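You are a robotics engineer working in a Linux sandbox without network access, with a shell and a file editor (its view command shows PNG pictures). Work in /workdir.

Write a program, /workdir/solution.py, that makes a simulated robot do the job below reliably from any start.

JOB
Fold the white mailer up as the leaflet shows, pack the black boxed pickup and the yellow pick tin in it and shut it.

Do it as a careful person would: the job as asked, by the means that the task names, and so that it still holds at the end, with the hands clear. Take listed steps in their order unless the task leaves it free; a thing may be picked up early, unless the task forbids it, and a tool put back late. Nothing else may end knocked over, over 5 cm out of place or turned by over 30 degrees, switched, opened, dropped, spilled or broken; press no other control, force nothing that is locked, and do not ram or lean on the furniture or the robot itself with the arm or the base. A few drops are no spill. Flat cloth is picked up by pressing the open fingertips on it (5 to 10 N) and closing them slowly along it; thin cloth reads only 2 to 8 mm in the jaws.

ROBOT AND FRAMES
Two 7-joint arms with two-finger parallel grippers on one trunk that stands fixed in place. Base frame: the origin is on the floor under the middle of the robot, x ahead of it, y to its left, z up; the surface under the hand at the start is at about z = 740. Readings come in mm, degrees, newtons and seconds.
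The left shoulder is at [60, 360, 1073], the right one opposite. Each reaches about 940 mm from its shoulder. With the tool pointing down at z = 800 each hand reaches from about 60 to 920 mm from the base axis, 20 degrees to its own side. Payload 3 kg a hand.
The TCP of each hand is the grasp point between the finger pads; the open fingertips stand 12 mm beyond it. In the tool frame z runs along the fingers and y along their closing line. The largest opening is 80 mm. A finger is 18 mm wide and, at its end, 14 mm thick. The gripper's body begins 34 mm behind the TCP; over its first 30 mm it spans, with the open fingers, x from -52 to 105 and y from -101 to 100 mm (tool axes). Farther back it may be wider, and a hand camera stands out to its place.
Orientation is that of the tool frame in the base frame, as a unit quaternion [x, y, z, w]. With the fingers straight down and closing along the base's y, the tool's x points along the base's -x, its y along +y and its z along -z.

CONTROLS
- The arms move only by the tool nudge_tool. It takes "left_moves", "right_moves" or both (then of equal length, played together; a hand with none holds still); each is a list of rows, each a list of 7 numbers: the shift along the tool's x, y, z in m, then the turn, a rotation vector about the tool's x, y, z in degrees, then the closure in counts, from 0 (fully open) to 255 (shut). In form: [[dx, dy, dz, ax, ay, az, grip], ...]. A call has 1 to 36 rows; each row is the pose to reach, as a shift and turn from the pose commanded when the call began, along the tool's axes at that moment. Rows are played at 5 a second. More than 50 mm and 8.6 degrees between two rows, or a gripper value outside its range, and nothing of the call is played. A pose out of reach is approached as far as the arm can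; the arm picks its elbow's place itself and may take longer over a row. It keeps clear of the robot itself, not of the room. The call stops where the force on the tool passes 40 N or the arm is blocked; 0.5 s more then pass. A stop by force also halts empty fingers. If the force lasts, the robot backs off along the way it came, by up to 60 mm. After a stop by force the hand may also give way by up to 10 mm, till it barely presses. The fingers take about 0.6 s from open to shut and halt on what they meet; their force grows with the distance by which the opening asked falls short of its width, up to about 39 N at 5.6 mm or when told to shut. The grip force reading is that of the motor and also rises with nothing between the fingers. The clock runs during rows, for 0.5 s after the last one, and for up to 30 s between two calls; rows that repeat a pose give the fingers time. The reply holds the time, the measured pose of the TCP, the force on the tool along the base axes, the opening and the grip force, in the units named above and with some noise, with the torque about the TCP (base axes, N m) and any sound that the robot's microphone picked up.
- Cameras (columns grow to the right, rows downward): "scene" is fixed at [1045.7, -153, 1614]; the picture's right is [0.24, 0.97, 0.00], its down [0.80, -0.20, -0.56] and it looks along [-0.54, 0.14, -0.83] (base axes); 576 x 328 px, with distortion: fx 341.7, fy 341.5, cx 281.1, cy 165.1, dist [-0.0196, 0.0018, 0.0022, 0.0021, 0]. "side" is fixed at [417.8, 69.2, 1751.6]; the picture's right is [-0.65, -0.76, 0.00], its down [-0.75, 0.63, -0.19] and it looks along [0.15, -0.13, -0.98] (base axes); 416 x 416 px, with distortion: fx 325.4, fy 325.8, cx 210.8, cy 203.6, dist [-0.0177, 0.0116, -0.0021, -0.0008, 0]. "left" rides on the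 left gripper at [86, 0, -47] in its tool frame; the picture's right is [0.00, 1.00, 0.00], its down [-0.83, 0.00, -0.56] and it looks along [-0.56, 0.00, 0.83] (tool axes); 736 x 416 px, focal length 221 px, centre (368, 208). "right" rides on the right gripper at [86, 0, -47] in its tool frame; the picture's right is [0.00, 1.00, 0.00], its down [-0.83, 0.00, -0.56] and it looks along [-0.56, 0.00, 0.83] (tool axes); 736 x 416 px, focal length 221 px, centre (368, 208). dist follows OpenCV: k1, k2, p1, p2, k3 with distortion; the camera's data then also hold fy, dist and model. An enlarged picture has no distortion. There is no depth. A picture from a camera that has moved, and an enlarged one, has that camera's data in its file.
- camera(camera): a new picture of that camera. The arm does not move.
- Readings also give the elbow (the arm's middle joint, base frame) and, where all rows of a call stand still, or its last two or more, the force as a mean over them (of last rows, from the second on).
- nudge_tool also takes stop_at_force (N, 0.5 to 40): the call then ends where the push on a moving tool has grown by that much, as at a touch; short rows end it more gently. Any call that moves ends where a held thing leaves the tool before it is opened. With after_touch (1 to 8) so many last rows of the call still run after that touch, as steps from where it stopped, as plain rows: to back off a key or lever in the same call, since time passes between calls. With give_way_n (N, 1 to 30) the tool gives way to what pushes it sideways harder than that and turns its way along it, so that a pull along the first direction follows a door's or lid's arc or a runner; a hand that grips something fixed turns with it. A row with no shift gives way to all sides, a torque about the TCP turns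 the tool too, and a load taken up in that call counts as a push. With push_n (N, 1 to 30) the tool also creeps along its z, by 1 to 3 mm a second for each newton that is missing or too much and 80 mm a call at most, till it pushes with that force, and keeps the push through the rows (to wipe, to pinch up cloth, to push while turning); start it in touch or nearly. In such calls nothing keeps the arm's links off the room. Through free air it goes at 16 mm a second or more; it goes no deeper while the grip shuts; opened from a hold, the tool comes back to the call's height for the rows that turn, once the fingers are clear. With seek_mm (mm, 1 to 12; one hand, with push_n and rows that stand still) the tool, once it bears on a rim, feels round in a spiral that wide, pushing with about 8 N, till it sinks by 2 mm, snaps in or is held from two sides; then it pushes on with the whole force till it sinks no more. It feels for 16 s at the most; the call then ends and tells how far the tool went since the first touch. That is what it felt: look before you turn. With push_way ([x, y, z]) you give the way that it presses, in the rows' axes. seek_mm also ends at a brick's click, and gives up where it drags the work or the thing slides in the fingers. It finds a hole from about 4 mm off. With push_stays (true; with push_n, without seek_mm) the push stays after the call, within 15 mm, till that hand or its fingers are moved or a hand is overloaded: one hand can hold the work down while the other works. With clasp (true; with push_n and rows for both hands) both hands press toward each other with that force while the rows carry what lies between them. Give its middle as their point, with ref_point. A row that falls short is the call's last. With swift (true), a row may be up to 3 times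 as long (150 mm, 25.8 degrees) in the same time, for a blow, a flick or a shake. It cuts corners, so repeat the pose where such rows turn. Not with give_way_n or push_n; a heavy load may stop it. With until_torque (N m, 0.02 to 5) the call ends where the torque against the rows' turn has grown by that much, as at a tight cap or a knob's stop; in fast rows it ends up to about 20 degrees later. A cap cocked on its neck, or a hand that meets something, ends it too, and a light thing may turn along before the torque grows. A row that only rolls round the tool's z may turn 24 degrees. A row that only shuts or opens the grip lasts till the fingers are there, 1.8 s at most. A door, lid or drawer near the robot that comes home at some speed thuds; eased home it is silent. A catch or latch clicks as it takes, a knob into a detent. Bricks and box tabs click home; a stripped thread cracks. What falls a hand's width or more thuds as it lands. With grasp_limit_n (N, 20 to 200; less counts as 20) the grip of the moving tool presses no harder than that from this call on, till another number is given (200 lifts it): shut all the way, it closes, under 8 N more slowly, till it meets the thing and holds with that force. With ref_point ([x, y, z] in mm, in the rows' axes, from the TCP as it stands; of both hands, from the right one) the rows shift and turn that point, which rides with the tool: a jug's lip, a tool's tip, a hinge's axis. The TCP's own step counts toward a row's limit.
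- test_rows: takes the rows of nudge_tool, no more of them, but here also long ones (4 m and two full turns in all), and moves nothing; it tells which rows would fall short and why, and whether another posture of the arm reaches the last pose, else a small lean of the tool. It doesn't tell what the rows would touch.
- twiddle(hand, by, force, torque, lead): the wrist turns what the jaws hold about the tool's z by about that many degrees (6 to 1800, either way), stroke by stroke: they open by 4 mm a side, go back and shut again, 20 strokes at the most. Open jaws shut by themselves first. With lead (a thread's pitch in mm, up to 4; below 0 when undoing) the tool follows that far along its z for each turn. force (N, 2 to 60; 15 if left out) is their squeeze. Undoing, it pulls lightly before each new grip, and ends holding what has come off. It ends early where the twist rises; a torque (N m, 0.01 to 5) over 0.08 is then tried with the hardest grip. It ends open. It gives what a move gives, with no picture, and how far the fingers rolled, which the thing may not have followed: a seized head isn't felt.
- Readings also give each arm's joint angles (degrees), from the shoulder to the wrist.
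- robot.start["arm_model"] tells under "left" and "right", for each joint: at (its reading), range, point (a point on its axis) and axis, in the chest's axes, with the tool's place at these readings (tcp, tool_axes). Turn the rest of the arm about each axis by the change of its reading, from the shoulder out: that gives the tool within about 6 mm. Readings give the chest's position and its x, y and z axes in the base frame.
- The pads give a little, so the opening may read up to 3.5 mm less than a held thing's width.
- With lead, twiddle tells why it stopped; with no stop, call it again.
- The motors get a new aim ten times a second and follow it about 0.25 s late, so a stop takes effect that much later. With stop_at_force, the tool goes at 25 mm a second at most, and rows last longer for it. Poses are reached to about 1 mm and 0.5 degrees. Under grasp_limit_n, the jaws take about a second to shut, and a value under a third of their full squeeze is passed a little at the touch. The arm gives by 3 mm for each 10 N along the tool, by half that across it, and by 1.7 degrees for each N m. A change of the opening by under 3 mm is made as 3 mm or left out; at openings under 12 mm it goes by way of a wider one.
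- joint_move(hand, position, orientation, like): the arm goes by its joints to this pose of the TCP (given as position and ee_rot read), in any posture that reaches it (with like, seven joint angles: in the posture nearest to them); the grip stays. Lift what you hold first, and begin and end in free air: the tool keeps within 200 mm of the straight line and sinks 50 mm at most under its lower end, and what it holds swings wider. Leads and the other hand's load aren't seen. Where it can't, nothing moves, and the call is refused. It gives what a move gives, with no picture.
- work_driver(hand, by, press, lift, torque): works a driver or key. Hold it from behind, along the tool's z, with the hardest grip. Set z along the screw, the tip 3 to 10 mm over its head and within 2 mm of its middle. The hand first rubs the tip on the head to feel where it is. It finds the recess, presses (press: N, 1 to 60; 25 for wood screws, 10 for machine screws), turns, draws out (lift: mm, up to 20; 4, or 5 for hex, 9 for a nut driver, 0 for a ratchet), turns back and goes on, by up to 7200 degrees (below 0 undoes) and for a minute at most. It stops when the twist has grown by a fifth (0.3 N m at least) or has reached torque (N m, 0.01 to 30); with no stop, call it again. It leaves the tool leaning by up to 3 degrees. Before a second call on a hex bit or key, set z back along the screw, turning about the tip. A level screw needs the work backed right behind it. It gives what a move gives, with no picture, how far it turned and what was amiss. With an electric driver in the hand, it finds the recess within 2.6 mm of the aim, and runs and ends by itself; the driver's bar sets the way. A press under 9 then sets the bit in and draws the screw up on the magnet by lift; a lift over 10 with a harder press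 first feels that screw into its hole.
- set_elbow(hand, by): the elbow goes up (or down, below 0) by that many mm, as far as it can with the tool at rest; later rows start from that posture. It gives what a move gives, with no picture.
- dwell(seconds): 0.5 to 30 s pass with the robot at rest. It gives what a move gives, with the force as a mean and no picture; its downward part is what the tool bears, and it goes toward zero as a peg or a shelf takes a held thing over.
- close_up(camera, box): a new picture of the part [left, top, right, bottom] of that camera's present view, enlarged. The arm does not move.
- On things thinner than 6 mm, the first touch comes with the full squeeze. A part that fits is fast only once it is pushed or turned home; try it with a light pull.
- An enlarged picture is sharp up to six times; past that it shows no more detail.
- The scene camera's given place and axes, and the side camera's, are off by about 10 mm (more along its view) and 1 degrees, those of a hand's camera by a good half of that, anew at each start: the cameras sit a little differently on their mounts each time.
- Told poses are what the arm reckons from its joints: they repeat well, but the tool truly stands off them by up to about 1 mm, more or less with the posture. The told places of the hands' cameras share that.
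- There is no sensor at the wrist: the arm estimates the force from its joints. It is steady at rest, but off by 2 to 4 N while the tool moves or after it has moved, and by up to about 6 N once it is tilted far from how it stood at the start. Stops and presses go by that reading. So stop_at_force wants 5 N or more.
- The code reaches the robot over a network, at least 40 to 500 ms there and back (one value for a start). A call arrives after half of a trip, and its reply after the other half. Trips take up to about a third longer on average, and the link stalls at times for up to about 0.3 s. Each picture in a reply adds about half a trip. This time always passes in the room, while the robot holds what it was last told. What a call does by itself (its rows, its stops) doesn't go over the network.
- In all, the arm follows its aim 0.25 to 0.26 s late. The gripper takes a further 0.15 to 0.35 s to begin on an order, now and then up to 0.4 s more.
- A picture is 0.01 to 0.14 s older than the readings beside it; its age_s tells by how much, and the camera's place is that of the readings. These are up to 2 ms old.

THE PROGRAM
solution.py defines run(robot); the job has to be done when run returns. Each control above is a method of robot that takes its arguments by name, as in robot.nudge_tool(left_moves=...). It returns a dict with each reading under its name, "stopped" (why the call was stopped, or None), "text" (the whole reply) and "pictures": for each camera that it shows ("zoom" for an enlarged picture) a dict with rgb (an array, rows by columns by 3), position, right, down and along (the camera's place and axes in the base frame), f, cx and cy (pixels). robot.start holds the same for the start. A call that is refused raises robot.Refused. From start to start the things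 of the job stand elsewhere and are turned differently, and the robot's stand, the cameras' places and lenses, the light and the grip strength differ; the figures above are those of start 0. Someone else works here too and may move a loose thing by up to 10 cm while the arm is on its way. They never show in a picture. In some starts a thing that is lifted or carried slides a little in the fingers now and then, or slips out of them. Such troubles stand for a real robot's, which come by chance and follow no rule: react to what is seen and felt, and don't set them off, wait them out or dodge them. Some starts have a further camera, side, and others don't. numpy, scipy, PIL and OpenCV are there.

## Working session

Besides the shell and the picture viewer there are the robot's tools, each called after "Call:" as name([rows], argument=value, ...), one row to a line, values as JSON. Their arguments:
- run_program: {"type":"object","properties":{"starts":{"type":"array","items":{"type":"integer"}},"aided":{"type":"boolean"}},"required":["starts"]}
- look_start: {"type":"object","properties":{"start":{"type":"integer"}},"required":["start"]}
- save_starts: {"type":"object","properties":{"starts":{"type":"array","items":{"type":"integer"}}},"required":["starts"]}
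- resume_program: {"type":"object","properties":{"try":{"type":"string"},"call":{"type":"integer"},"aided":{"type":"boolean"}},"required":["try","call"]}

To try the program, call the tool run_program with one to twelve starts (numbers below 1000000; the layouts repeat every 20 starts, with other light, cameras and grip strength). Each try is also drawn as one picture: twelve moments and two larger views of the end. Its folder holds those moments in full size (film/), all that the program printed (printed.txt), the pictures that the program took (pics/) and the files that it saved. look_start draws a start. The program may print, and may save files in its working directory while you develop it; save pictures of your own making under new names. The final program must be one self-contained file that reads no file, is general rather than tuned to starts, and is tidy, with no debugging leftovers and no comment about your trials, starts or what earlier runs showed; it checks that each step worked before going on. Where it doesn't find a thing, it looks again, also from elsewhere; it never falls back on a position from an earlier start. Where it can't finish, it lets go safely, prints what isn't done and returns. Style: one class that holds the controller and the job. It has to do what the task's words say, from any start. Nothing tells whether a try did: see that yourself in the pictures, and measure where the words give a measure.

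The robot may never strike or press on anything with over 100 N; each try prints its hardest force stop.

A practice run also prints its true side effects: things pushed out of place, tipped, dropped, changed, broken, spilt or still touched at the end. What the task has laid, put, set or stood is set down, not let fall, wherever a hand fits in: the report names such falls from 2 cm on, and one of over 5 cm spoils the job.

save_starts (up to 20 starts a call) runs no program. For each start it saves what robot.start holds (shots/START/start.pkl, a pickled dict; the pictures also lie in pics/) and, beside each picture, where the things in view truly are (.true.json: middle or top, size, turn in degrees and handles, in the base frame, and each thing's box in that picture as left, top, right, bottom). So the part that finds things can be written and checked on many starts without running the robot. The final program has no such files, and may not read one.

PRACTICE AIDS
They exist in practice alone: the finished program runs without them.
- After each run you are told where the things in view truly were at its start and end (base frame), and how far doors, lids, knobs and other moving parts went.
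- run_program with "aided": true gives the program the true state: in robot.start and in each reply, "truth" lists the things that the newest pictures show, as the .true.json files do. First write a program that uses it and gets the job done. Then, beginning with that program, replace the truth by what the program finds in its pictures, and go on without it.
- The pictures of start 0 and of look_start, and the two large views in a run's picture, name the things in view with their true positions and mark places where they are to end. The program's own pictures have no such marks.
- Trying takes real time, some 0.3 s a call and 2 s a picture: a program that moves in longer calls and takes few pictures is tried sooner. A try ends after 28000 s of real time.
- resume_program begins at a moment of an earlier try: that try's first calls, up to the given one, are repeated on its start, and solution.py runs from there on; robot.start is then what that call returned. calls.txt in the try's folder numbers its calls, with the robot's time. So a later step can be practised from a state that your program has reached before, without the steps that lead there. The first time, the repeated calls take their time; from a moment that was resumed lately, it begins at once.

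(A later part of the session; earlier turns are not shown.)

```bash
mkdir -p /workdir/dev; cd /workdir; cat > dev/base.py <<'E'
import numpy as np, cv2, time
from scipy.spatial.transform import Rotation as Rot, Slerp
def unit(v):
    v=np.asarray(v,float); return v/np.linalg.norm(v)
def frame(z,y):
    z=unit(z); y=np.asarray(y,float); y=unit(y-z*(y@z)); return np.column_stack([np.cross(y,z),y,z])
class B:
    def __init__(s,robot):
        s.r=robot; s.last=robot.start
        s.cmd={h:(np.array(robot.start[h+'_position'],float),Rot.from_quat(robot.start[h+'_ee_rot']).as_matrix()) for h in('left','right')}
        s.grip={'left':0,'right':0}
    def go(s,h,p,R=None,grip=None,step=45,**kw):
        p0,R0=s.cmd[h]
        if R is None:R=R0
        if grip is not None:s.grip[h]=grip
        p=np.array(p,float)
        rv=Rot.from_matrix(R0.T@R).as_rotvec(degrees=True)
        n=int(max(1,np.ceil(np.linalg.norm(p-p0)/step),np.ceil(np.linalg.norm(rv)/8)))
        d=R0.T@(p-p0)/1000
        rows=[[*(d*(i+1)/n),*(rv*(i+1)/n),s.grip[h]] for i in range(n)]
        s.last=s.r.nudge_tool(**{h+'_moves':[[float(x) for x in r] for r in rows]},**kw)
        s.cmd[h]=(p,R)
        return s.last
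    def save(s,name,pic):
        cv2.imwrite(name+'.png',pic['rgb'][:,:,::-1])
E
cat dev/base.py > solution.py; cat >> solution.py <<'E'
def run(robot):
    b=B(robot)
    r=robot.close_up(camera='scene',box=[10,0,250,195]); b.save('leaf_scene',r['pictures']['zoom']); print(r['text']); print(r.keys())
    r=b.go('left',[500,100,1050]); print(r['text']); print(r['pictures'].keys())
    # look at leaflet with right hand
    R=frame([0.2,0,-1],[0,1,0])
    r=b.go('right',[560,-230,1020],frame([0.45,0,-1],[0,1,0]),grip=0)
    r=robot.camera(camera='right'); b.save('leaf_r',r['pictures']['right']); print(r['text'])
    for i,bx in enumerate([[200,100,380,250],[350,100,530,250],[200,200,380,350],[350,200,530,350]]):
        r=robot.close_up(camera='right',box=bx); b.save('leaf_r%d'%i,r['pictures']['zoom'])
    print({k:(v if k!='rgb' else v.shape) for k,v in r['pictures']['zoom'].items()})
    for i,bx in enumerate([[20,40,120,115],[85,15,175,90],[140,0,230,70],[45,85,135,155],[105,55,195,125],[150,30,240,100],[65,125,155,195],[130,95,215,165],[170,65,245,130]]):
        r=robot.close_up(camera='scene',box=bx); b.save('leaf_s%d'%i,r['pictures']['zoom'])
    r=b.go('right',[383,-221,900],frame([0,0,-1],[0,1,0]),grip=255)
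    r=robot.camera(camera='right'); b.save('top',r['pictures']['right']); print(r['text'])
    r=b.go('right',[383,-221,800],frame([0,0,-1],[0,1,0]),grip=255)
    r=robot.camera(camera='right'); b.save('top2',r['pictures']['right']); print(r['text'])
    r=robot.close_up(camera='scene',box=[190,90,380,240]); b.save('blank_scene',r['pictures']['zoom'])
    r=robot.test_rows(right_moves=[[0,0,0.02,0,0,0,255],[0,0,-0.1,0,80,0,255]]); print(r)
E
```

```text
(no output)
```

Call:
run_program(starts=[14], aided=true)

```text
start 14: the program ran to its end; ended at 8 s after 23 calls; force stops 0; side effects: none; picture: runs/002_start14/film.png
truly, at the start (base frame, mm): white mailer middle [383.0, -221.0, 741.0], turned -79.0 degrees; black boxed pickup middle [414.0, 122.0, 749.0], turned -39.0 degrees; white mailer inside top [387.0, -220.0, 743.0], turned -79.0 degrees; yellow pick tin middle [399.0, -518.0, 748.0], turned -103.0 degrees; white mailer right inner wall middle [419.0, -401.0, 741.0], turned to 0.0 degrees (shut 90.0, open 0.0); white mailer right wall top middle [413.0, -369.0, 741.0], turned to 0.0 degrees (shut 90.0, open 0.0); white mailer left back ear middle [442.0, -99.0, 741.0], turned to 0.0 degrees (shut 90.0, open 0.0); white mailer left lid wing middle [526.0, -92.0, 741.0], turned to 0.0 degrees (shut 90.0, open 0.0); white mailer right outer wall middle [406.0, -337.0, 741.0], turned to -0.0 degrees (shut 90.0, open 0.0); white mailer right front ear middle [324.0, -344.0, 741.0], turned to -0.0 degrees (shut 90.0, open 0.0); white mailer back wall middle [465.0, -205.0, 741.0], turned to -0.0 degrees (shut 90.0, open 0.0); white mailer left outer wall middle [360.0, -106.0, 741.0], turned to -0.0 degrees (shut 90.0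, open 0.0); white mailer lid middle [545.0, -189.0, 741.0], turned to -0.0 degrees (shut 90.0, open 0.0); white mailer right back ear middle [485.0, -312.0, 741.0], turned to 0.0 degrees (shut 90.0, open 0.0); white mailer left wall top middle [353.0, -73.0, 741.0], turned to 0.0 degrees (shut 90.0, open 0.0); white mailer left inner wall middle [347.0, -42.0, 741.0], turned to 0.0 degrees (shut 90.0, open 0.0)
truly, at the end (base frame, mm): white mailer middle [383.0, -221.0, 741.0], turned -79.0 degrees; black boxed pickup middle [414.0, 122.0, 749.0], turned -39.0 degrees; white mailer inside top [387.0, -220.0, 743.0], turned -79.0 degrees; yellow pick tin middle [399.0, -518.0, 748.0], turned -103.0 degrees; white mailer front wall middle [302.0, -238.0, 741.0], turned to 0.0 degrees (shut 90.0, open 0.0); white mailer back wall middle [465.0, -205.0, 741.0], turned to -0.0 degrees (shut 90.0, open 0.0); white mailer left outer wall middle [360.0, -106.0, 741.0], turned to -0.0 degrees (shut 90.0, open 0.0); white mailer right outer wall middle [406.0, -337.0, 741.0], turned to -0.0 degrees (shut 90.0, open 0.0); white mailer left front ear middle [281.0, -131.0, 741.0], turned to -0.0 degrees (shut 90.0, open 0.0); white mailer left back ear middle [442.0, -99.0, 741.0], turned to 0.0 degrees (shut 90.0, open 0.0); white mailer right front ear middle [324.0, -344.0, 741.0], turned to -0.0 degrees (shut 90.0, open 0.0); white mailer right back ear middle [485.0, -312.0, 741.0], turned to 0.0 degrees (shut 90.0, open 0.0); white mailer left wall top middle [353.0, -73.0, 741.0], turned to 0.0 degrees (shut 90.0, open 0.0); white mailer right wall top middle [413.0, -369.0, 741.0], turned to 0.0 degrees (shut 90.0, open 0.0); white mailer lid middle [545.0, -189.0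, 741.0], turned to -0.0 degrees (shut 90.0, open 0.0); white mailer left inner wall middle [347.0, -42.0, 741.0], turned to 0.0 degrees (shut 90.0, open 0.0)
truly, parts that move: white mailer right inner wall turns from 90 (shut) to 0 (open) degrees: 0 at the start, 0 to 0 on the way, 0 at the end; white mailer right wall top turns from 90 (shut) to 0 (open) degrees: 0 at the start, 0 to 0 on the way, 0 at the end; white mailer left back ear turns from 90 (shut) to 0 (open) degrees: 0 at the start, 0 to 0 on the way, 0 at the end; white mailer left lid wing turns from 90 (shut) to 0 (open) degrees: 0 at the start, 0 to 0 on the way, 0 at the end; white mailer right outer wall turns from 90 (shut) to 0 (open) degrees: -0 at the start, -0 to -0 on the way, -0 at the end; white mailer right front ear turns from 90 (shut) to 0 (open) degrees: -0 at the start, -0 to -0 on the way, -0 at the end; white mailer back wall turns from 90 (shut) to 0 (open) degrees: -0 at the start, -0 to -0 on the way, -0 at the end; white mailer left outer wall turns from 90 (shut) to 0 (open) degrees: -0 at the start, -0 to -0 on the way, -0 at the end
top_z': [740.0, 756.0]}, {'name': 'white mailer front wall', 'centre': [302.0, -238.0, 741.0], 'moves': 'turns', 'axis': [-0.2, 0.98, 0.0], 'pivot': [330.0, -232.0, 741.0], 'now': 0.0, 'shut_open': [90.0, 0.0]}, {'name': 'white mailer back wall', 'centre': [465.0, -205.0, 741.0], 'moves': 'turns', 'axis': [0.2, -0.98, 0.0], 'pivot': [436.0, -211.0, 741.0], 'now': -0.0, 'shut_open': [90.0, 0.0]}, {'name': 'white mailer left outer wall', 'centre': [360.0, -106.0, 741.0], 'moves': 'turns', 'axis': [0.98, 0.2, 0.0], 'pivot': [366.0, -135.0, 741.0], 'now': -0.0, 'shut_open': [90.0, 0.0]}, {'name': 'white mailer right outer wall', 'centre': [406.0, -337.0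, 741.0], 'moves': 'turns', 'axis': [-0.98, -0.2, 0.0], 'pivot': [401.0, -308.0, 741.0], 'now': -0.0, 'shut_open': [90.0, 0.0]}, {'name': 'white mailer left front ear', 'centre': [281.0, -131.0, 741.0], 'handles': [[281.0, -112.0, 741.0]], 'moves': 'turns', 'axis': [0.98, 0.2, 0.0], 'pivot': [284.0, -155.0, 741.0], 'now': -0.0, 'shut_open': [90.0, 0.0]}, {'name': 'white mailer left back ear', 'centre': [442.0, -99.0, 741.0], 'handles': [[435.0, -81.0, 741.0]], 'moves': 'turns', 'axis': [0.98, 0.2, 0.0], 'pivot': [449.0, -121.0, 741.0], 'now': 0.0, 'shut_open': [90.0, 0.0]}, {'name': 'white mailer right front ear', 'centre': [324.0, -344.0, 741.0], 'handles': [[332.0, -361.0, 741.0]], 'moves': 'turns', 'axis': [-0.98, -0.2, 0.0], 'pivot': [317.0, -321.0, 741.0], 'now': -0.0, 'shut_open': [90.0, 0.0]}, {'name': 'white mailer right back ear', 'centre': [485.0, -312.0, 741.0], 'handles': [[485.0, -330.0, 741.0]], 'moves': 'turns', 'axis': [-0.98, -0.2, 0.0], 'pivot': [483.0, -288.0, 741.0], 'now': 0.0, 'shut_open': [90.0, 0.0]}, {'name': 'white mailer left wall top', 'centre': [353.0, -73.0, 741.0], 'moves': 'turns', 'axis': [0.98, 0.2, 0.0], 'pivot': [354.0, -77.0, 741.0], 'now': 0.0, 'shut_open': [90.0, 0.0]}, {'name': 'white mailer right wall top', 'centre': [413.0, -369.0, 741.0], 'moves': 'turns', 'axis': [-0.98, -0.2, 0.0], 'pivot': [412.0, -366.0, 741.0], 'now': 0.0, 'shut_open': [90.0, 0.0]}, {'name': 'white mailer lid', 'centre': [545.0, -189.0, 741.0], 'moves': 'turns', 'axis': [0.2, -0.98, 0.0], 'pivot': [494.0, -199.0, 741.0], 'now': -0.0, 'shut_open': [90.0, 0.0]}, {'name': 'white mailer left inner wall', 'centre': [347.0, -42.0, 741.0], 'handles': [[343.0, -21.0, 741.0]], 'moves': 'turns', 'axis': [0.98, 0.2, 0.0], 'pivot': [353.0, -70.0, 741.0], 'now': 0.0, 'shut_open':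 [90.0, 0.0]}], 'pictures': {}}
```

```bash
cd /workdir/runs/002_start14; ls -R . | head -80; cat calls.txt | cut -c1-300; cut -c1-400 printed.txt | head -90
```

```text
.:
blank_scene.png
calls.txt
film
film.png
leaf_r.png
leaf_r0.png
leaf_r1.png
leaf_r2.png
leaf_r3.png
leaf_s0.png
leaf_s1.png
leaf_s2.png
leaf_s3.png
leaf_s4.png
leaf_s5.png
leaf_s6.png
leaf_s7.png
leaf_s8.png
leaf_scene.png
pics
printed.txt
solution.py
top.png
top2.png

./film:
00_0s.png
01_0s.png
02_0s.png
03_6s.png
04_6s.png
05_6s.png
06_6s.png
07_6s.png
08_6s.png
09_8s.png
10_8s.png
11_8s.png

./pics:
000_left.json
000_left.png
000_right.json
000_right.png
000_scene.json
000_scene.png
000_side.json
000_side.png
001_zoom.json
001_zoom.png
004_right.json
004_right.png
005_zoom.json
005_zoom.png
006_zoom.json
006_zoom.png
007_zoom.json
007_zoom.png
008_zoom.json
008_zoom.png
009_zoom.json
009_zoom.png
010_zoom.json
010_zoom.png
011_zoom.json
011_zoom.png
012_zoom.json
012_zoom.png
013_zoom.json
013_zoom.png
014_zoom.json
014_zoom.png
015_zoom.json
015_zoom.png
016_zoom.json
016_zoom.png
017_zoom.json
017_zoom.png
020_right.json
1 0.1 s close_up
2 1.6 s nudge_tool
3 3.5 s nudge_tool
4 3.6 s camera
5 3.6 s close_up
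6 3.7 s close_up
7 3.8 s close_up
8 3.9 s close_up
9 4.0 s close_up
10 4.0 s close_up
11 4.1 s close_up
12 4.2 s close_up
13 4.3 s close_up
14 4.3 s close_up
15 4.4 s close_up
16 4.5 s close_up
17 4.6 s close_up
18 6.3 s nudge_tool
19 6.3 s camera
20 7.5 s nudge_tool
21 7.5 s camera
22 7.6 s close_up
23 7.7 s test_rows
1.65 times; it has an f, cx and cy of its own
dict_keys(['stopped', 'text', '1.65 times; it has an f, cx and cy of its own', 'truth', 'pictures'])
time: 1.6
left_position: [500.2, 100.4, 1050.1]
left_ee_rot: [0.001, 1.0, -0.001, 0.0]
left_force: [0.6, -0.1, 0.0]
left_ft_torque: [-0.13, -0.04, -0.17]
left_width: 79.9
left_grip_force: 0.0
left_joint angles: [34.2, -4.9, -3.7, 127.6, -0.2, 57.3, 30.6]
left_elbow: [108.1, 333.1, 1395.0]
right_position: [414.6, -442.4, 1038.4]
right_ee_rot: [0.001, 1.0, 0.0, -0.001]
right_force: [0.3, 0.2, 0.3]
right_ft_torque: [-0.29, 0.12, -0.14]
right_width: 79.9
right_grip_force: 0.2
right_joint angles: [-12.7, -30.7, -0.3, 153.9, -0.2, 56.9, -12.8]
right_elbow: [-27.9, -341.0, 1387.1]
left joints allow a turn about the tool's z of: [240.0, -80.0]
chest position: [0.0, -0.2, 1072.9]
chest axes: [[1.0, 0.0, 0.0], [0.0, 1.0, 0.0001], [0.0, -0.0001, 1.0]]
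dict_keys([])
taken
{'position': array([ 462.4, -228.4, 1028.6]), 'right': array([-0.0032,  1.    ,  0.0011]), 'down': array([5.223e-01, 8.000e-04, 8.528e-01]), 'along': array([ 0.8528,  0.0034, -0.5223]), 'f': 614.0, 'cx': 168.3, 'cy': 22.2, 'age_s': 0.077, 'rgb': (416, 736, 3)}
taken
taken
{'stopped': None, 'text': 'every row is in reach', 'every row is in reach': '', 'truth': [{'name': 'white mailer', 'centre': [383.0, -221.0, 741.0], 'size': [176.0, 108.0, 3.0], 'yaw': -79.0, 'tilt': 0, 'foot_top_z': [740.0, 743.0]}, {'name': 'black boxed pickup', 'centre': [414.0, 122.0, 749.0], 'size': [88.0, 40.0, 18.0], 'yaw': -39.0, 'tilt': 0, 'foot_top_z': [740.0, 758.0]}, {'name': 'white ma
```

View /workdir/runs/002_start14/leaf_scene.png

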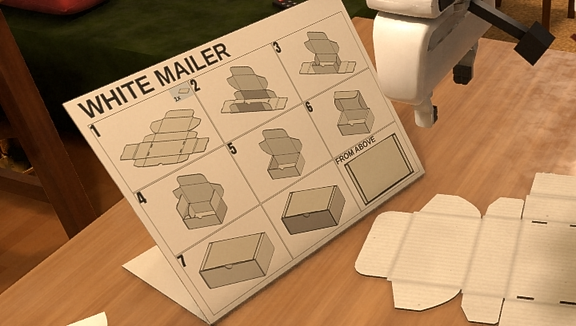

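```bash
cd /workdir/runs/002_start14; python3 -c "
from PIL import Image
W=Image.new('RGB',(736*2,416*3))
for i,n in enumerate(['leaf_r','leaf_r0','leaf_r1','leaf_r2','top','top2']):
    W.paste(Image.open(n+'.png'),(736*(i%2),416*(i//2)))
W.save('/tmp/a.png')
W=Image.new('RGB',(576*3,328*3))
for i in range(9):
    W.paste(Image.open('leaf_s%d.png'%i),(576*(i%3),328*(i//3)))
W.save('/tmp/b.png')
"
```

```text
(no output)
```

View /tmp/a.png

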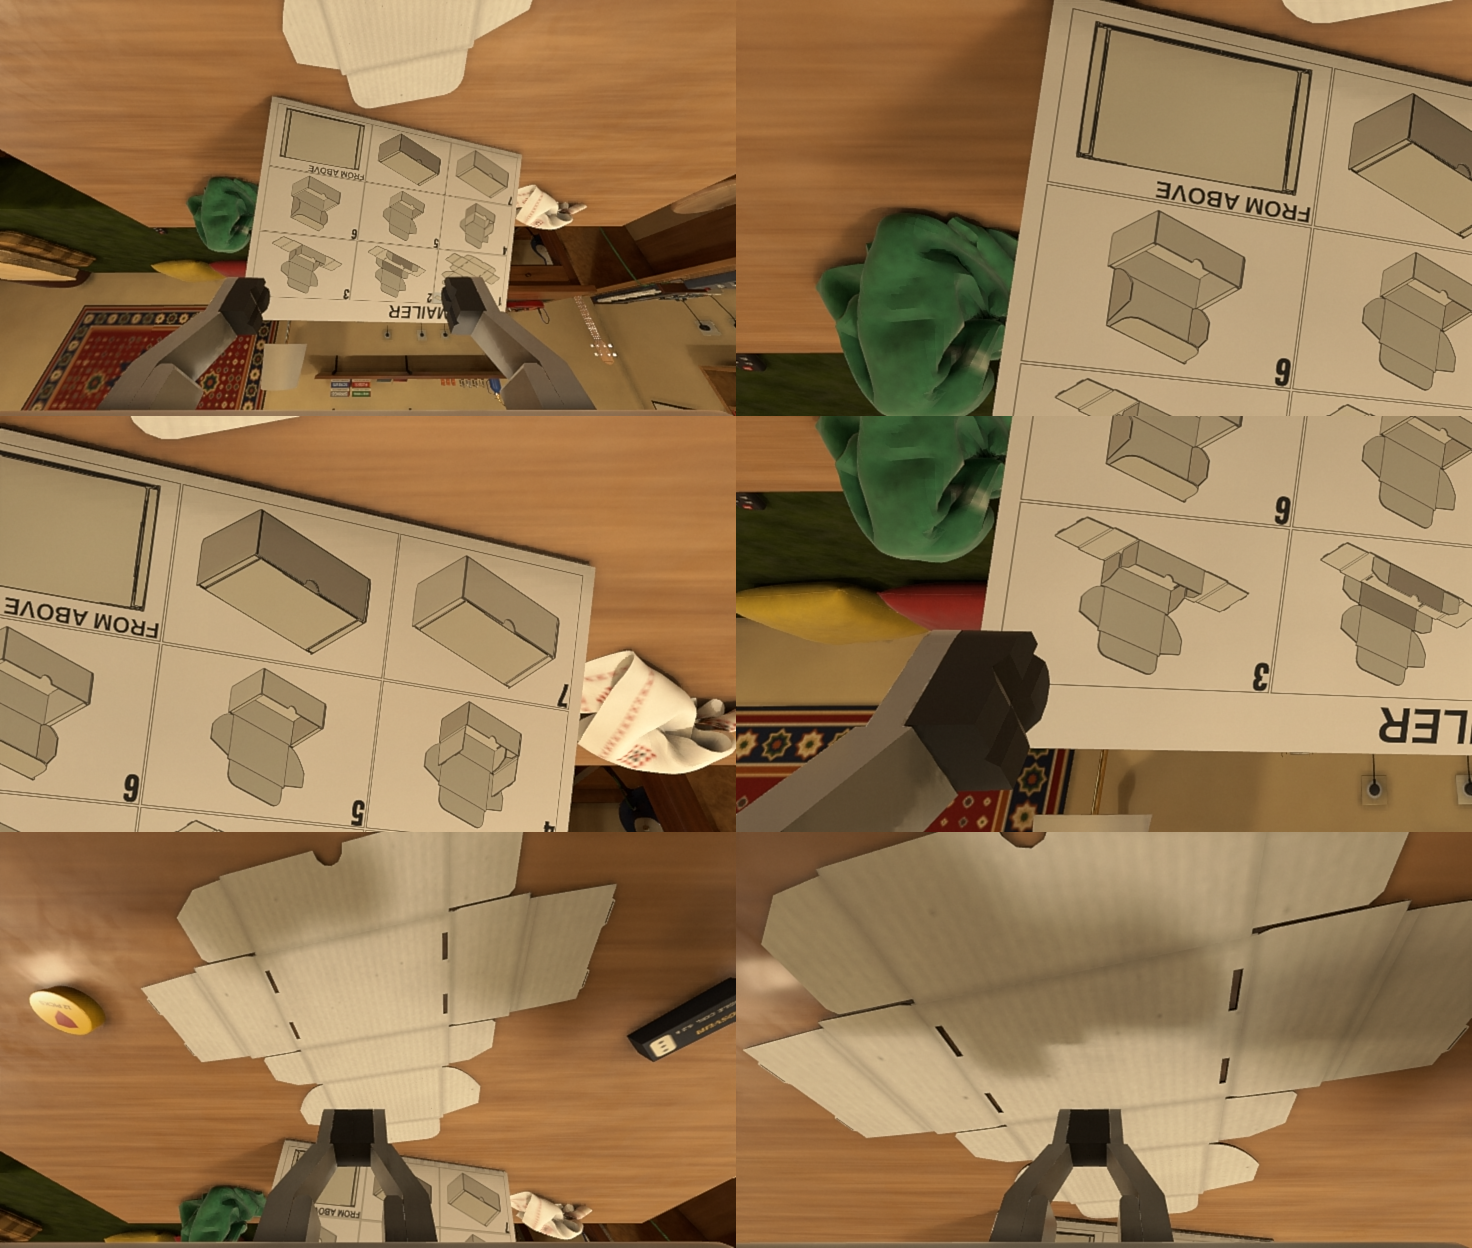

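View /tmp/b.png

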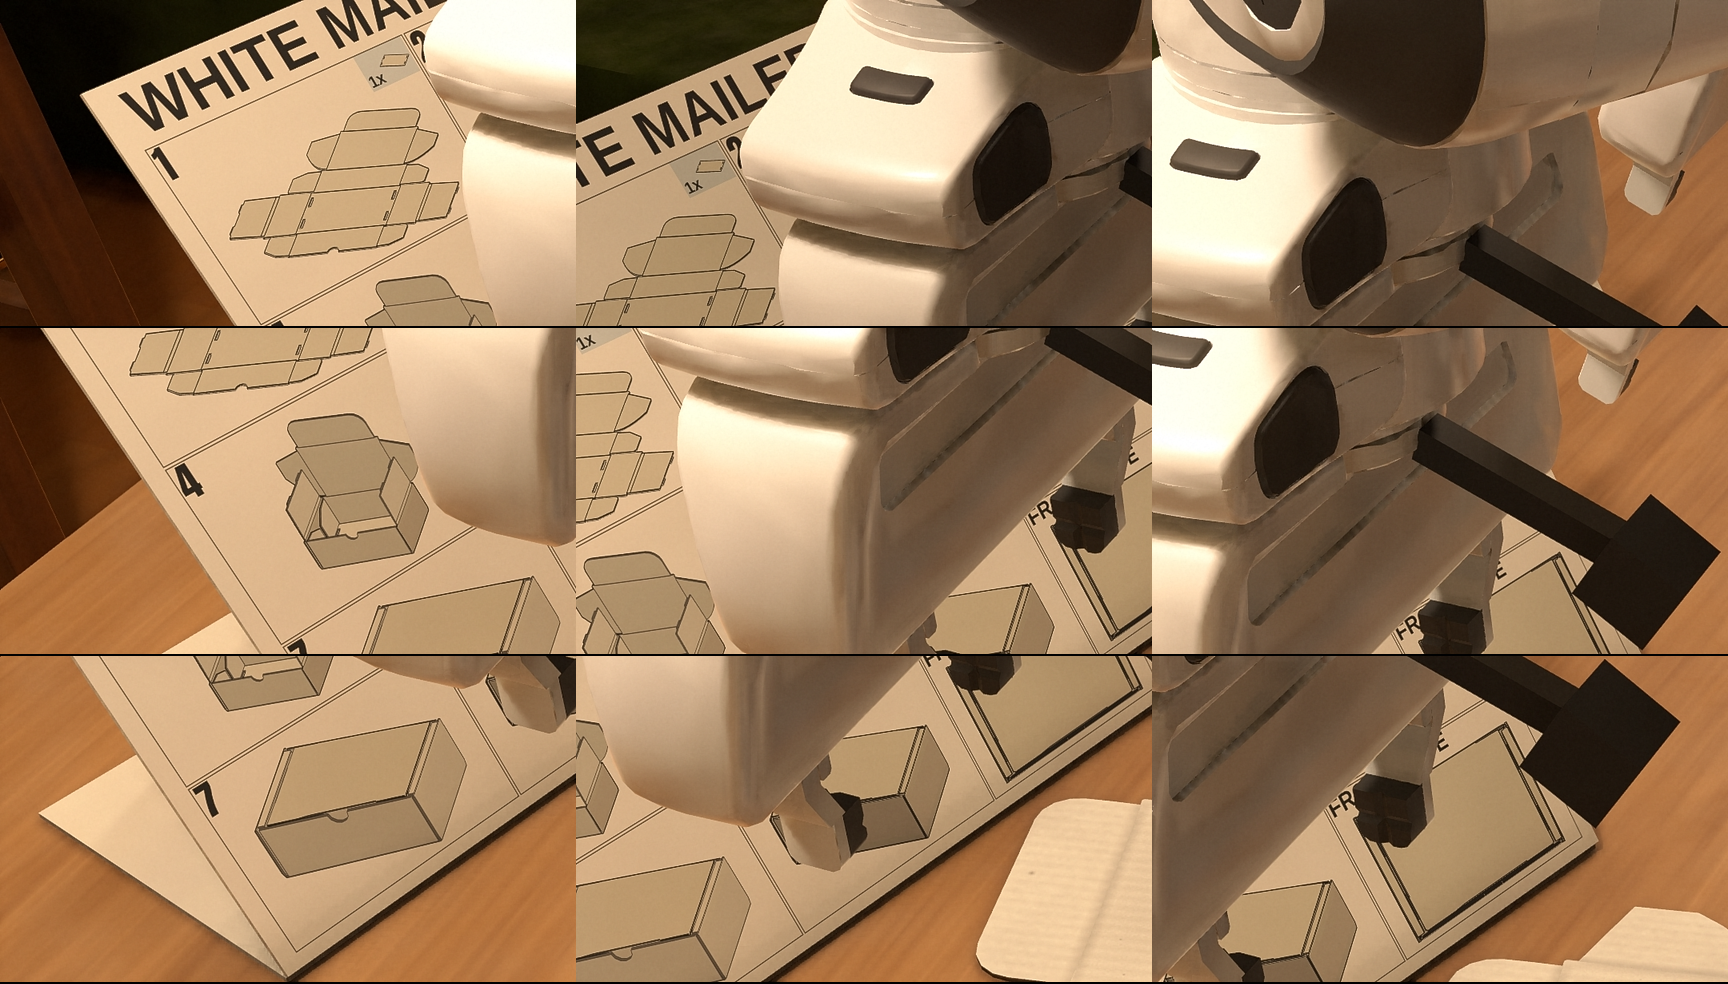

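```bash
cd /workdir
cat > dev/base.py <<'E'
import numpy as np, cv2, time, pickle
from scipy.spatial.transform import Rotation as Rot, Slerp
np.set_printoptions(precision=1,suppress=True,linewidth=160)
def unit(v):
    v=np.asarray(v,float); return v/np.linalg.norm(v)
def frame(z,y):
    z=unit(z); y=np.asarray(y,float); y=unit(y-z*(y@z)); return np.column_stack([np.cross(y,z),y,z])
def rot(ax,deg): return Rot.from_rotvec(unit(ax)*deg,degrees=True).as_matrix()
H=('left','right')
class B:
    def __init__(s,robot):
        s.r=robot; s.last=robot.start; s.T={}
        s.note(robot.start)
        if 'left_position' not in s.last: s.last=robot.dwell(seconds=0.5)
        s.cmd={h:s.pose(h) for h in H}
        s.grip={h:(0 if s.last[h+'_width']>70 else 255) for h in H}
    def pose(s,h): return np.array(s.last[h+'_position'],float),Rot.from_quat(s.last[h+'_ee_rot']).as_matrix()
    def F(s,h): return np.array(s.last[h+'_force'])
    def note(s,r):
        for t in r.get('truth',[]): s.T[t['name'].replace('white mailer ','')]=t
    def angles(s):
        return ' '.join('%s=%.0f'%(''.join(w[0] for w in k.split()).upper() if k not in('lid',) else k,t['now']) for k,t in sorted(s.T.items()) if 'now' in t)
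    def rows(s,h,way,step,astep):
        p0,R0=s.cmd[h]; out=[]; pa,Ra=p0,R0
        for (p,R,g,n) in way:
            rv=Rot.from_matrix(Ra.T@R).as_rotvec(degrees=True)
            for i in range(n):
                f=(i+1)/n
                out.append((pa+(p-pa)*f,Ra@Rot.from_rotvec(rv*f,degrees=True).as_matrix(),g))
            pa,Ra=p,R
        return out
    def play(s,step=45,astep=8,left=None,right=None,**kw):
        "left/right: list of (p,R[,grip]) waypoints, same length"
        W={h:w for h,w in(('left',left),('right',right)) if w}
        L=len(next(iter(W.values()))); ns=[1]*L; WW={}
        for h,w in W.items():
            pa,Ra=s.cmd[h]; WW[h]=[]
            for i,x in enumerate(w):
                p=np.array(x[0],float); R=x[1] if x[1] is not None else Ra
                if len(x)>2 and x[2] is not None: s.grip[h]=x[2]
                a=np.degrees(Rot.from_matrix(Ra.T@R).magnitude())
                ns[i]=int(max(ns[i],np.ceil(np.linalg.norm(p-pa)/step-1e-6),np.ceil(a/astep-1e-6)))
                WW[h].append((p,R,s.grip[h])); pa,Ra=p,R
        P={h:s.rows(h,[(*x,n) for x,n in zip(WW[h],ns)],step,astep) for h in WW}
        N=sum(ns); k=0
        while k<N:
            args={}; m=min(36,N-k)
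            for h in P:
                p0,R0=s.cmd[h]
                for j in range(m):
                    if np.degrees(Rot.from_matrix(R0.T@P[h][k+j][1]).magnitude())>150: m=j; break
            for h in P:
                p0,R0=s.cmd[h]
                args[h+'_moves']=[[*map(float,R0.T@(p-p0)/1000),*map(float,Rot.from_matrix(R0.T@R).as_rotvec(degrees=True)),g] for p,R,g in P[h][k:k+m]]
            s.last=s.r.nudge_tool(**args,**kw); s.note(s.last); k+=m
            if s.last['stopped'] or 'push_n' in kw:
                for h in P: s.cmd[h]=s.pose(h)
                if s.last['stopped']:
                    print('STOP',s.last['stopped']); break
            else:
                for h in P: s.cmd[h]=P[h][k-1][:2]
        return s.last
    def go(s,h,p,R=None,grip=None,**kw): return s.play(**{h:[(p,R,grip)]},**kw)
    def show(s,tag='',h=H):
        print(tag,'t=%.0f'%s.last['time'],*['| %s p=%s e=%s F=%s'%(k[0],s.pose(k)[0],s.pose(k)[0]-s.cmd[k][0],s.F(k)) for k in h])
    def pic(s,name,cam,box=None):
        r=s.r.close_up(camera=cam,box=box) if box else s.r.camera(camera=cam)
        s.note(r); pic=r['pictures']['zoom' if box else cam]
        if name: cv2.imwrite(name+'.png',pic['rgb'][:,:,::-1])
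        return pic
E
cat dev/base.py > solution.py; cat >> solution.py <<'E'
def run(robot):
    b=B(robot)
    b.go('left',[450,350,1050])
    c=np.array([393,-78,743.])
    R=frame([-0.5641,0,-0.8257],[0,1,0])
    cam=np.array([86,0,-47.])
    pics=[]
    for off in([40,0,260],):
        b.go('right',c+off-R@cam,R,0)
        b.show()
        pics.append(b.pic('top','right'))
        for i,bx in enumerate([[170,70,380,190],[350,70,560,190],[170,160,380,280],[350,160,560,280],[260,250,470,370]]):
            pics.append(b.pic('top%d'%i,'right',bx))
    b.go('right',c+[150,0,260]-R@cam,R,0)
    pics.append(b.pic('topb','right'))
    for i,bx in enumerate([[260,120,470,240],[260,200,470,320]]):
        pics.append(b.pic('topb%d'%i,'right',bx))
    pickle.dump(pics,open('pics.pkl','wb'))
    # fingertip support function
    b.go('left',[450,500,1050])
    P=np.array([560,-330,0.])
    R0=frame([0,0,-1],[0,1,0])
    b.go('right',P+[0,0,850],R0,255)
    for ax,a in [(0,0),(0,5),(0,10),(0,20),(0,30),(0,0),(1,5),(1,10),(1,20),(1,30),(1,45),(1,-10),(1,-20)]:
        R=R0@rot(np.eye(3)[ax],a)
        b.go('right',P+[0,0,770],R,255)
        F0=b.F('right')
        b.go('right',P+[0,0,740],R,step=1.5,stop_at_force=6)
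        b.last=robot.dwell(seconds=0.5)
        p,Rm=b.pose('right')
        print(ax,a,'z',p[2],'F',b.F('right')-F0,'Rerr',Rot.from_matrix(R.T@Rm).as_rotvec(degrees=True))
        b.go('right',P+[0,0,770],R)
    print(b.last['text'])
E
```

```text
(no output)
```

Call:
run_program(starts=[8], aided=true)

```text
start 8: the program ran to its end; ended at 94 s after 66 calls; force stops 0; side effects: none; picture: runs/003_start8/film.png
truly, at the start (base frame, mm): white mailer middle [393.0, -78.0, 741.0], turned -94.0 degrees; black boxed pickup middle [467.0, 215.0, 749.0], turned 5.0 degrees; white mailer inside top [397.0, -78.0, 743.0], turned -94.0 degrees; yellow pick tin middle [498.0, -447.0, 748.0], turned -68.0 degrees; white mailer left back ear middle [482.0, 25.0, 741.0], turned to 0.0 degrees (shut 90.0, open 0.0); white mailer left inner wall middle [405.0, 105.0, 741.0], turned to 0.0 degrees (shut 90.0, open 0.0); white mailer right inner wall middle [380.0, -261.0, 741.0], turned to 0.0 degrees (shut 90.0, open 0.0); white mailer left wall top middle [403.0, 73.0, 741.0], turned to 0.0 degrees (shut 90.0, open 0.0); white mailer right back ear middle [467.0, -192.0, 741.0], turned to 0.0 degrees (shut 90.0, open 0.0); white mailer left lid wing middle [565.0, 9.0, 741.0], turned to 0.0 degrees (shut 90.0, open 0.0); white mailer left outer wall middle [401.0, 40.0, 741.0], turned to -0.0 degrees (shut 90.0, open 0.0); white mailer right wall top middle [382.0, -229.0, 741.0], turned to 0.0 degrees (shut 90.0, open 0.0); white mailer right lid wing middle [552.0, -188.0, 741.0], turned to 0.0 degrees (shut 90.0, open 0.0); white mailer right outer wall middle [385.0, -196.0, 741.0], turned to -0.0 degrees (shut 90.0, open 0.0); white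 mailer left front ear middle [318.0, 36.0, 741.0], turned to -0.0 degrees (shut 90.0, open 0.0); white mailer back wall middle [476.0, -84.0, 741.0], turned to -0.0 degrees (shut 90.0, open 0.0)
truly, at the end (base frame, mm): white mailer middle [393.0, -78.0, 741.0], turned -94.0 degrees; black boxed pickup middle [467.0, 215.0, 749.0], turned 5.0 degrees; white mailer inside top [397.0, -78.0, 743.0], turned -94.0 degrees; yellow pick tin middle [498.0, -447.0, 748.0], turned -68.0 degrees; white mailer right lid wing middle [552.0, -188.0, 741.0], turned to 0.0 degrees (shut 90.0, open 0.0); white mailer right back ear middle [467.0, -192.0, 741.0], turned to 0.0 degrees (shut 90.0, open 0.0); white mailer right inner wall middle [380.0, -261.0, 741.0], turned to 0.0 degrees (shut 90.0, open 0.0); white mailer right wall top middle [382.0, -229.0, 741.0], turned to 0.0 degrees (shut 90.0, open 0.0); white mailer right outer wall middle [385.0, -196.0, 741.0], turned to -0.0 degrees (shut 90.0, open 0.0); white mailer lid middle [558.0, -89.0, 741.0], turned to -0.0 degrees (shut 90.0, open 0.0); white mailer tuck flap middle [636.0, -94.0, 741.0], turned to -0.0 degrees (shut 90.0, open 0.0); white mailer back wall middle [476.0, -84.0, 741.0], turned to -0.0 degrees (shut 90.0, open 0.0); white mailer right front ear middle [303.0, -181.0, 741.0], turned to -0.0 degrees (shut 90.0, open 0.0); mailer leaflet middle [819.0, -124.0, 873.0], turned -89.0 degrees; white mailer left lid wing middle [565.0, 9.0, 741.0], turned to 0.0 degrees (shut 90.0, open 0.0); white mailer front wall middle [310.0, -72.0, 741.0], turned to 0.0 degrees (shut 90.0, open 0.0)
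truly, parts that move: white mailer left back ear turns from 90 (shut) to 0 (open) degrees: 0 at the start, 0 to 0 on the way, 0 at the end; white mailer left inner wall turns from 90 (shut) to 0 (open) degrees: 0 at the start, 0 to 0 on the way, 0 at the end; white mailer right inner wall turns from 90 (shut) to 0 (open) degrees: 0 at the start, 0 to 0 on the way, 0 at the end; white mailer left wall top turns from 90 (shut) to 0 (open) degrees: 0 at the start, 0 to 0 on the way, 0 at the end; white mailer right back ear turns from 90 (shut) to 0 (open) degrees: 0 at the start, 0 to 0 on the way, 0 at the end; white mailer left lid wing turns from 90 (shut) to 0 (open) degrees: 0 at the start, 0 to 0 on the way, 0 at the end; white mailer left outer wall turns from 90 (shut) to 0 (open) degrees: -0 at the start, -0 to -0 on the way, -0 at the end; white mailer right wall top turns from 90 (shut) to 0 (open) degrees: 0 at the start, 0 to 0 on the way, 0 at the end
n row 14 (right hand): the force on the tool changed by as much as was asked; the commanded pose now lies on the row's line, as far along as the tool got
0 0 z 751.6 F [ 0.4 -0.6  1.7] Rerr [0.2 0.3 0. ]
STOP stopped in row 14 (right hand): the force on the tool changed by as much as was asked; the commanded pose now lies on the row's line, as far along as the tool got
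1 5 z 752.3 F [-1.5 -1.  -1.3] Rerr [-0.1 -0.2 -0. ]
STOP stopped in row 14 (right hand): the force on the tool changed by as much as was asked; the commanded pose now lies on the row's line, as far along as the tool got
1 10 z 752.9 F [ 0.6 -1.   0.7] Rerr [-0.2  0.1 -0. ]
STOP stopped in row 13 (right hand): the force on the tool changed by as much as was asked; the commanded pose now lies on the row's line, as far along as the tool got
1 20 z 754.1 F [-0.3 -0.6  0.6] Rerr [ 0.  -0.2  0. ]
STOP stopped in row 12 (right hand): the force on the tool changed by as much as was asked; the commanded pose now lies on the row's line, as far along as the tool got
1 30 z 754.5 F [ 1.6 -0.7 -0.5] Rerr [ 0.  -0.1 -0.1]
STOP stopped in row 13 (right hand): the force on the tool changed by as much as was asked; the commanded pose now lies on the row's line, as far along as the tool got
1 45 z 754.1 F [ 0.8 -0.4  0.7] Rerr [-0.2  0.   0.3]
STOP stopped in row 15 (right hand): the force on the tool changed by as much as was asked; the commanded pose now lies on the row's line, as far along as the tool got
1 -10 z 752.8 F [-0.1  0.1 -1.1] Rerr [ 0.2  0.2 -0.2]
STOP stopped in row 14 (right hand): the force on the tool changed by as much as was asked; the commanded pose now lies on the row's line, as far along as the tool got
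1 -20 z 754.1 F [-1.4 -0.1 -0.4] Rerr [ 0.2 -0.1  0.1]
time: 93.5
left_position: [449.9, 500.1, 1049.4]
left_ee_rot: [0.0, 1.0, 0.0, 0.0]
left_force: [-0.9, 0.9, -0.9]
left_ft_torque: [-0.15, 0.03, -0.05]
left_width: 80.1
left_grip_force: 0.2
left_joint angles: [2.7, -23.4, -21.5, 144.7, -9.9, 57.6, -11.8]
left_elbow: [6.9, 393.0, 1394.1]
right_position: [560.5, -329.9, 769.8]
right_ee_rot: [0.0, 0.985, -0.002, 0.175]
right_force: [-0.7, 0.5, 1.4]
right_ft_torque: [-0.05, -0.04, 0.01]
right_width: 0.0
right_grip_force: 25.2
right_joint angles: [8.8, 29.5, -5.5, 144.8, -3.7, -14.4, 8.4]
right_elbow: [286.0, -333.1, 1307.9]
right joints allow a turn about the tool's z of: [200.0, -300.0]
chest position: [-0.1, -0.1, 1073.1]
chest axes: [[1.0, 0.0, 0.0], [0.0, 1.0, 0.0], [0.0, 0.0, 1.0]]
```

```bash
cd /workdir/runs/003_start8; grep Rerr printed.txt; cat > /workdir/dev/rect.py <<'E'
import pickle,numpy as np,cv2,sys
P=pickle.load(open('pics.pkl','rb'))
def proj(pic,X):
    d=X-pic['position']; z=d@pic['along']
    return np.stack([pic['cx']+pic['f']*(d@pic['right'])/z,pic['cy']+pic['f']*(d@pic['down'])/z],-1)
S=3
c=np.array([393,-78,743.]); a=np.radians(-94); U=np.array([np.cos(a),np.sin(a),0]); V=np.array([-np.sin(a),np.cos(a),0])
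us=np.arange(-230,230,1/S); vs=np.arange(290,-130,-1/S)
X=c+us[None,:,None]*U+vs[:,None,None]*V
out=np.zeros(X.shape,np.uint8)
for i in [0,7,8,1,2,3,4]:
    pic=P[i]; q=proj(pic,X).astype(np.float32)
    im=cv2.remap(pic['rgb'],q[...,0]-.5,q[...,1]-.5,cv2.INTER_LINEAR)
    h,w=pic['rgb'].shape[:2]
    m=(q[...,0]>1)&(q[...,0]<w-1)&(q[...,1]>1)&(q[...,1]<h-1)
    if i in(3,4): m&=(vs[:,None]<120)
    out[m]=im[m]
cv2.imwrite('rect_raw.png',out[:,:,::-1])
for u in range(-220,230,20):
    x=int((u+230)*S); cv2.line(out,(x,0),(x,12),(0,0,255),1); cv2.putText(out,str(u),(x-12,26),0,.4,(0,0,255),1)
for v in range(-120,290,20):
    y=int((290-v)*S); cv2.line(out,(0,y),(12,y),(0,0,255),1); cv2.putText(out,str(v),(14,y+4),0,.4,(0,0,255),1)
cv2.imwrite('rect.png',out[:,:,::-1])
E
python3 /workdir/dev/rect.py
```

```text
0 0 z 751.6 F [ 0.7 -1.7  0.7] Rerr [0. 0. 0.]
0 5 z 752.6 F [-2.  -0.6  0.4] Rerr [-0.2 -0.1  0.1]
0 10 z 753.9 F [-0.9 -0.7 -0.5] Rerr [0.2 0.1 0.1]
0 20 z 755.5 F [0.4 0.7 0.4] Rerr [ 0.  -0.2 -0.3]
0 30 z 756.6 F [-0.5 -0.5  0.3] Rerr [-0.1 -0.2  0.2]
0 0 z 751.6 F [ 0.4 -0.6  1.7] Rerr [0.2 0.3 0. ]
1 5 z 752.3 F [-1.5 -1.  -1.3] Rerr [-0.1 -0.2 -0. ]
1 10 z 752.9 F [ 0.6 -1.   0.7] Rerr [-0.2  0.1 -0. ]
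1 20 z 754.1 F [-0.3 -0.6  0.6] Rerr [ 0.  -0.2  0. ]
1 30 z 754.5 F [ 1.6 -0.7 -0.5] Rerr [ 0.  -0.1 -0.1]
1 45 z 754.1 F [ 0.8 -0.4  0.7] Rerr [-0.2  0.   0.3]
1 -10 z 752.8 F [-0.1  0.1 -1.1] Rerr [ 0.2  0.2 -0.2]
1 -20 z 754.1 F [-1.4 -0.1 -0.4] Rerr [ 0.2 -0.1  0.1]
```

View /workdir/runs/003_start8/rect.png

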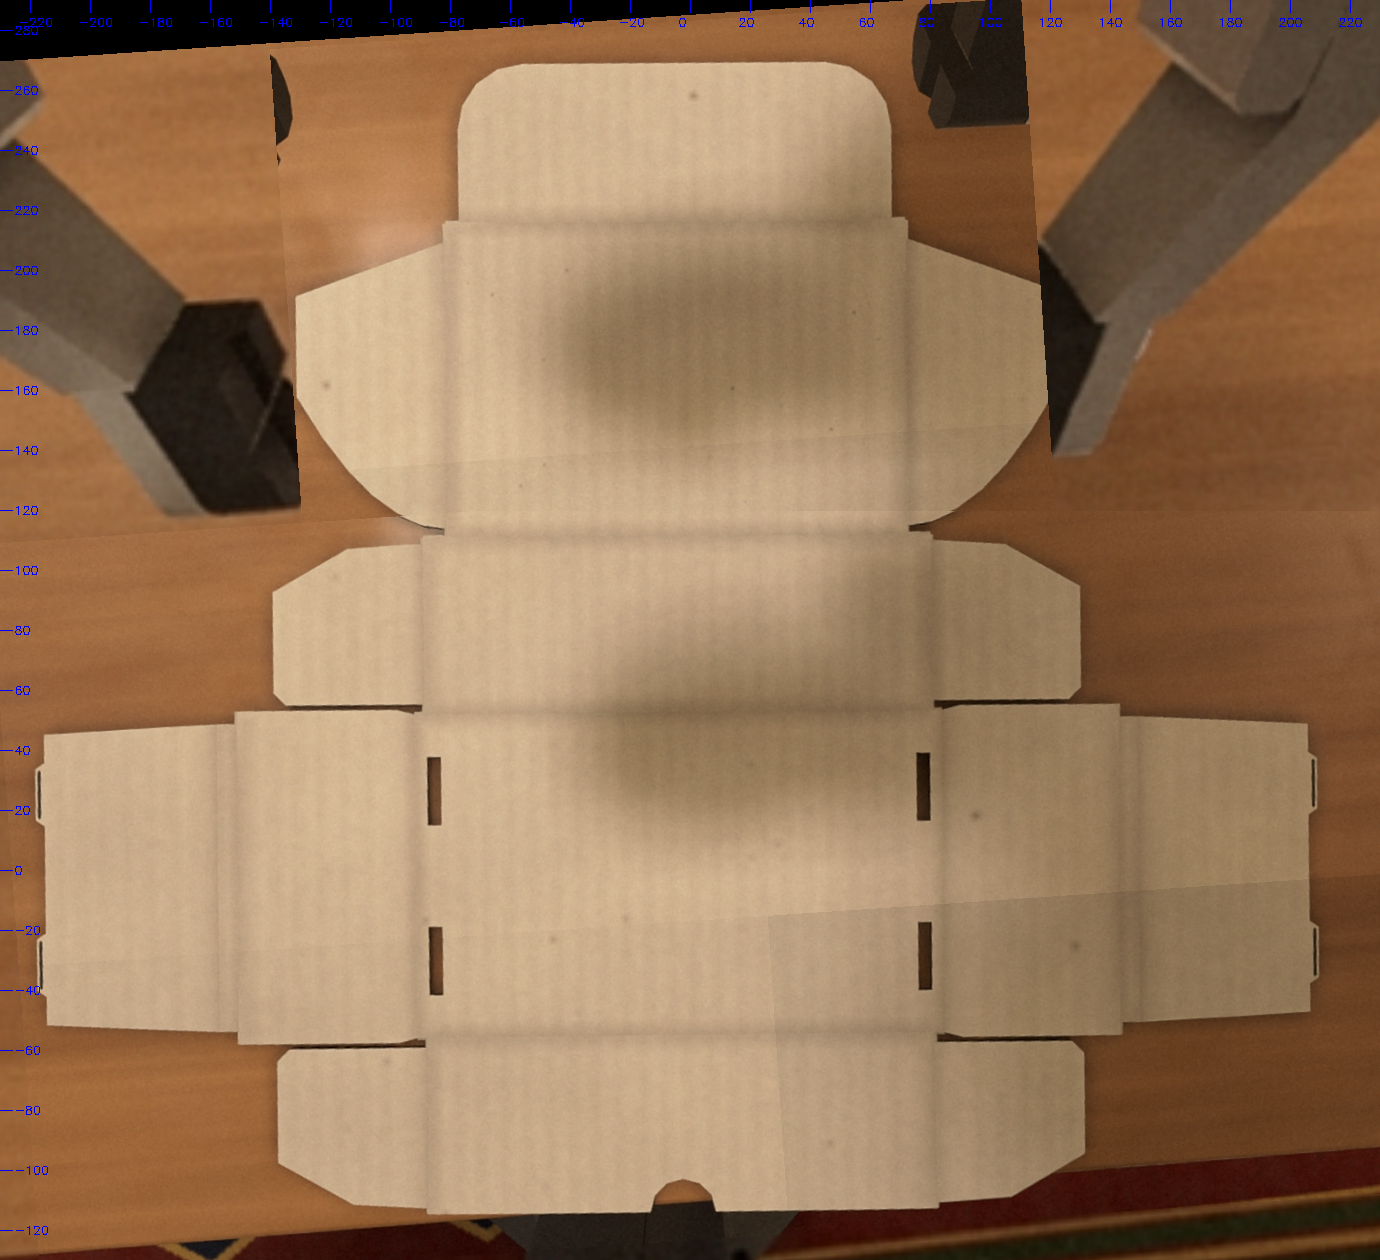

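```bash
cd /workdir
cat >> dev/base.py <<'E'
    def setbox(s):
        t=s.T['white mailer'] if 'white mailer' in s.T else None
        s.c=np.array([*t['centre'][:2],740.]); s.Rb=rot([0,0,1],t['yaw'])
    def P(s,u,v,w): return s.c+s.Rb@np.array([u,v,w],float)
    def Rr(s,z,y): return s.Rb@frame(z,y)
    def tip(s,uvw,R,off=(0,0,12)): return s.P(*uvw)-R@np.array(off,float)
    def loc(s,h,off=(0,0,12)):
        p,R=s.pose(h); return s.Rb.T@(p+R@np.array(off,float)-s.c)
    def st(s,tag):
        m=s.T['white mailer']
        print(tag,'t=%.0f'%s.last['time'],*['| %s %s F=%s'%(k[0],s.loc(k),s.Rb.T@s.F(k)) for k in H],'|',s.angles(),m['centre'],m['yaw'],m['tilt'])
E
cat dev/base.py > solution.py; cat >> solution.py <<'E'
def run(robot):
    b=B(robot); b.setbox()
    RL=b.Rr([0.5,-0.3,-0.8],[-0.5,-0.85,0])
    RR=b.Rr([0,0,-1],[-1,0,0])
    b.play(left=[(b.tip((-40,25,150),RL),RL,255),(b.tip((-40,25,20),RL),RL,255)],right=[(b.tip((40,-130,150),RR),RR,255),(b.tip((40,-128,10),RR),RR,255)])
    b.st('above'); print(b.last['text'][:300])
    b.go('left',b.tip((-40,25,0),RL),step=2,stop_at_force=8)
    b.go('left',b.cmd['left'][0]+[0,0,-3.5])
    b.st('held')
    b.go('right',b.tip((40,-128,-3),RR),step=2,stop_at_force=6)
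    b.st('table')
    w0=b.loc('right')[2]+0.6
    b.go('right',b.tip((40,-128,w0),RR))
    b.go('right',b.tip((40,-115,w0),RR),step=1,stop_at_force=5)
    b.st('edge')
    v0=b.loc('right')[1]+0.7
    b.pic('e0','right')
    def arc(a): 
        a=np.radians(a); return (b.tip((40,v0+58.5*(1-np.cos(a)),w0+58.5*np.sin(a)),RR),RR)
    for a0 in range(0,60,10):
        b.play(right=[arc(a) for a in np.arange(a0,a0+10.1,2)])
        b.st('arc%d'%(a0+10))
        if a0 in(0,30): b.pic('e%d'%(a0+10),'right')
    for v in(-75,-62,-50,-40):
        b.go('right',b.tip((40,v,45),RR),step=4); b.st('push')
        b.go('right',b.tip((40,-125,45),RR),step=15); b.st('rel')
    b.last=robot.dwell(seconds=10); b.note(b.last); b.st('wait')
    b.pic('e9','right');b.pic('e8','scene')
E
```

```text
(no output)
```

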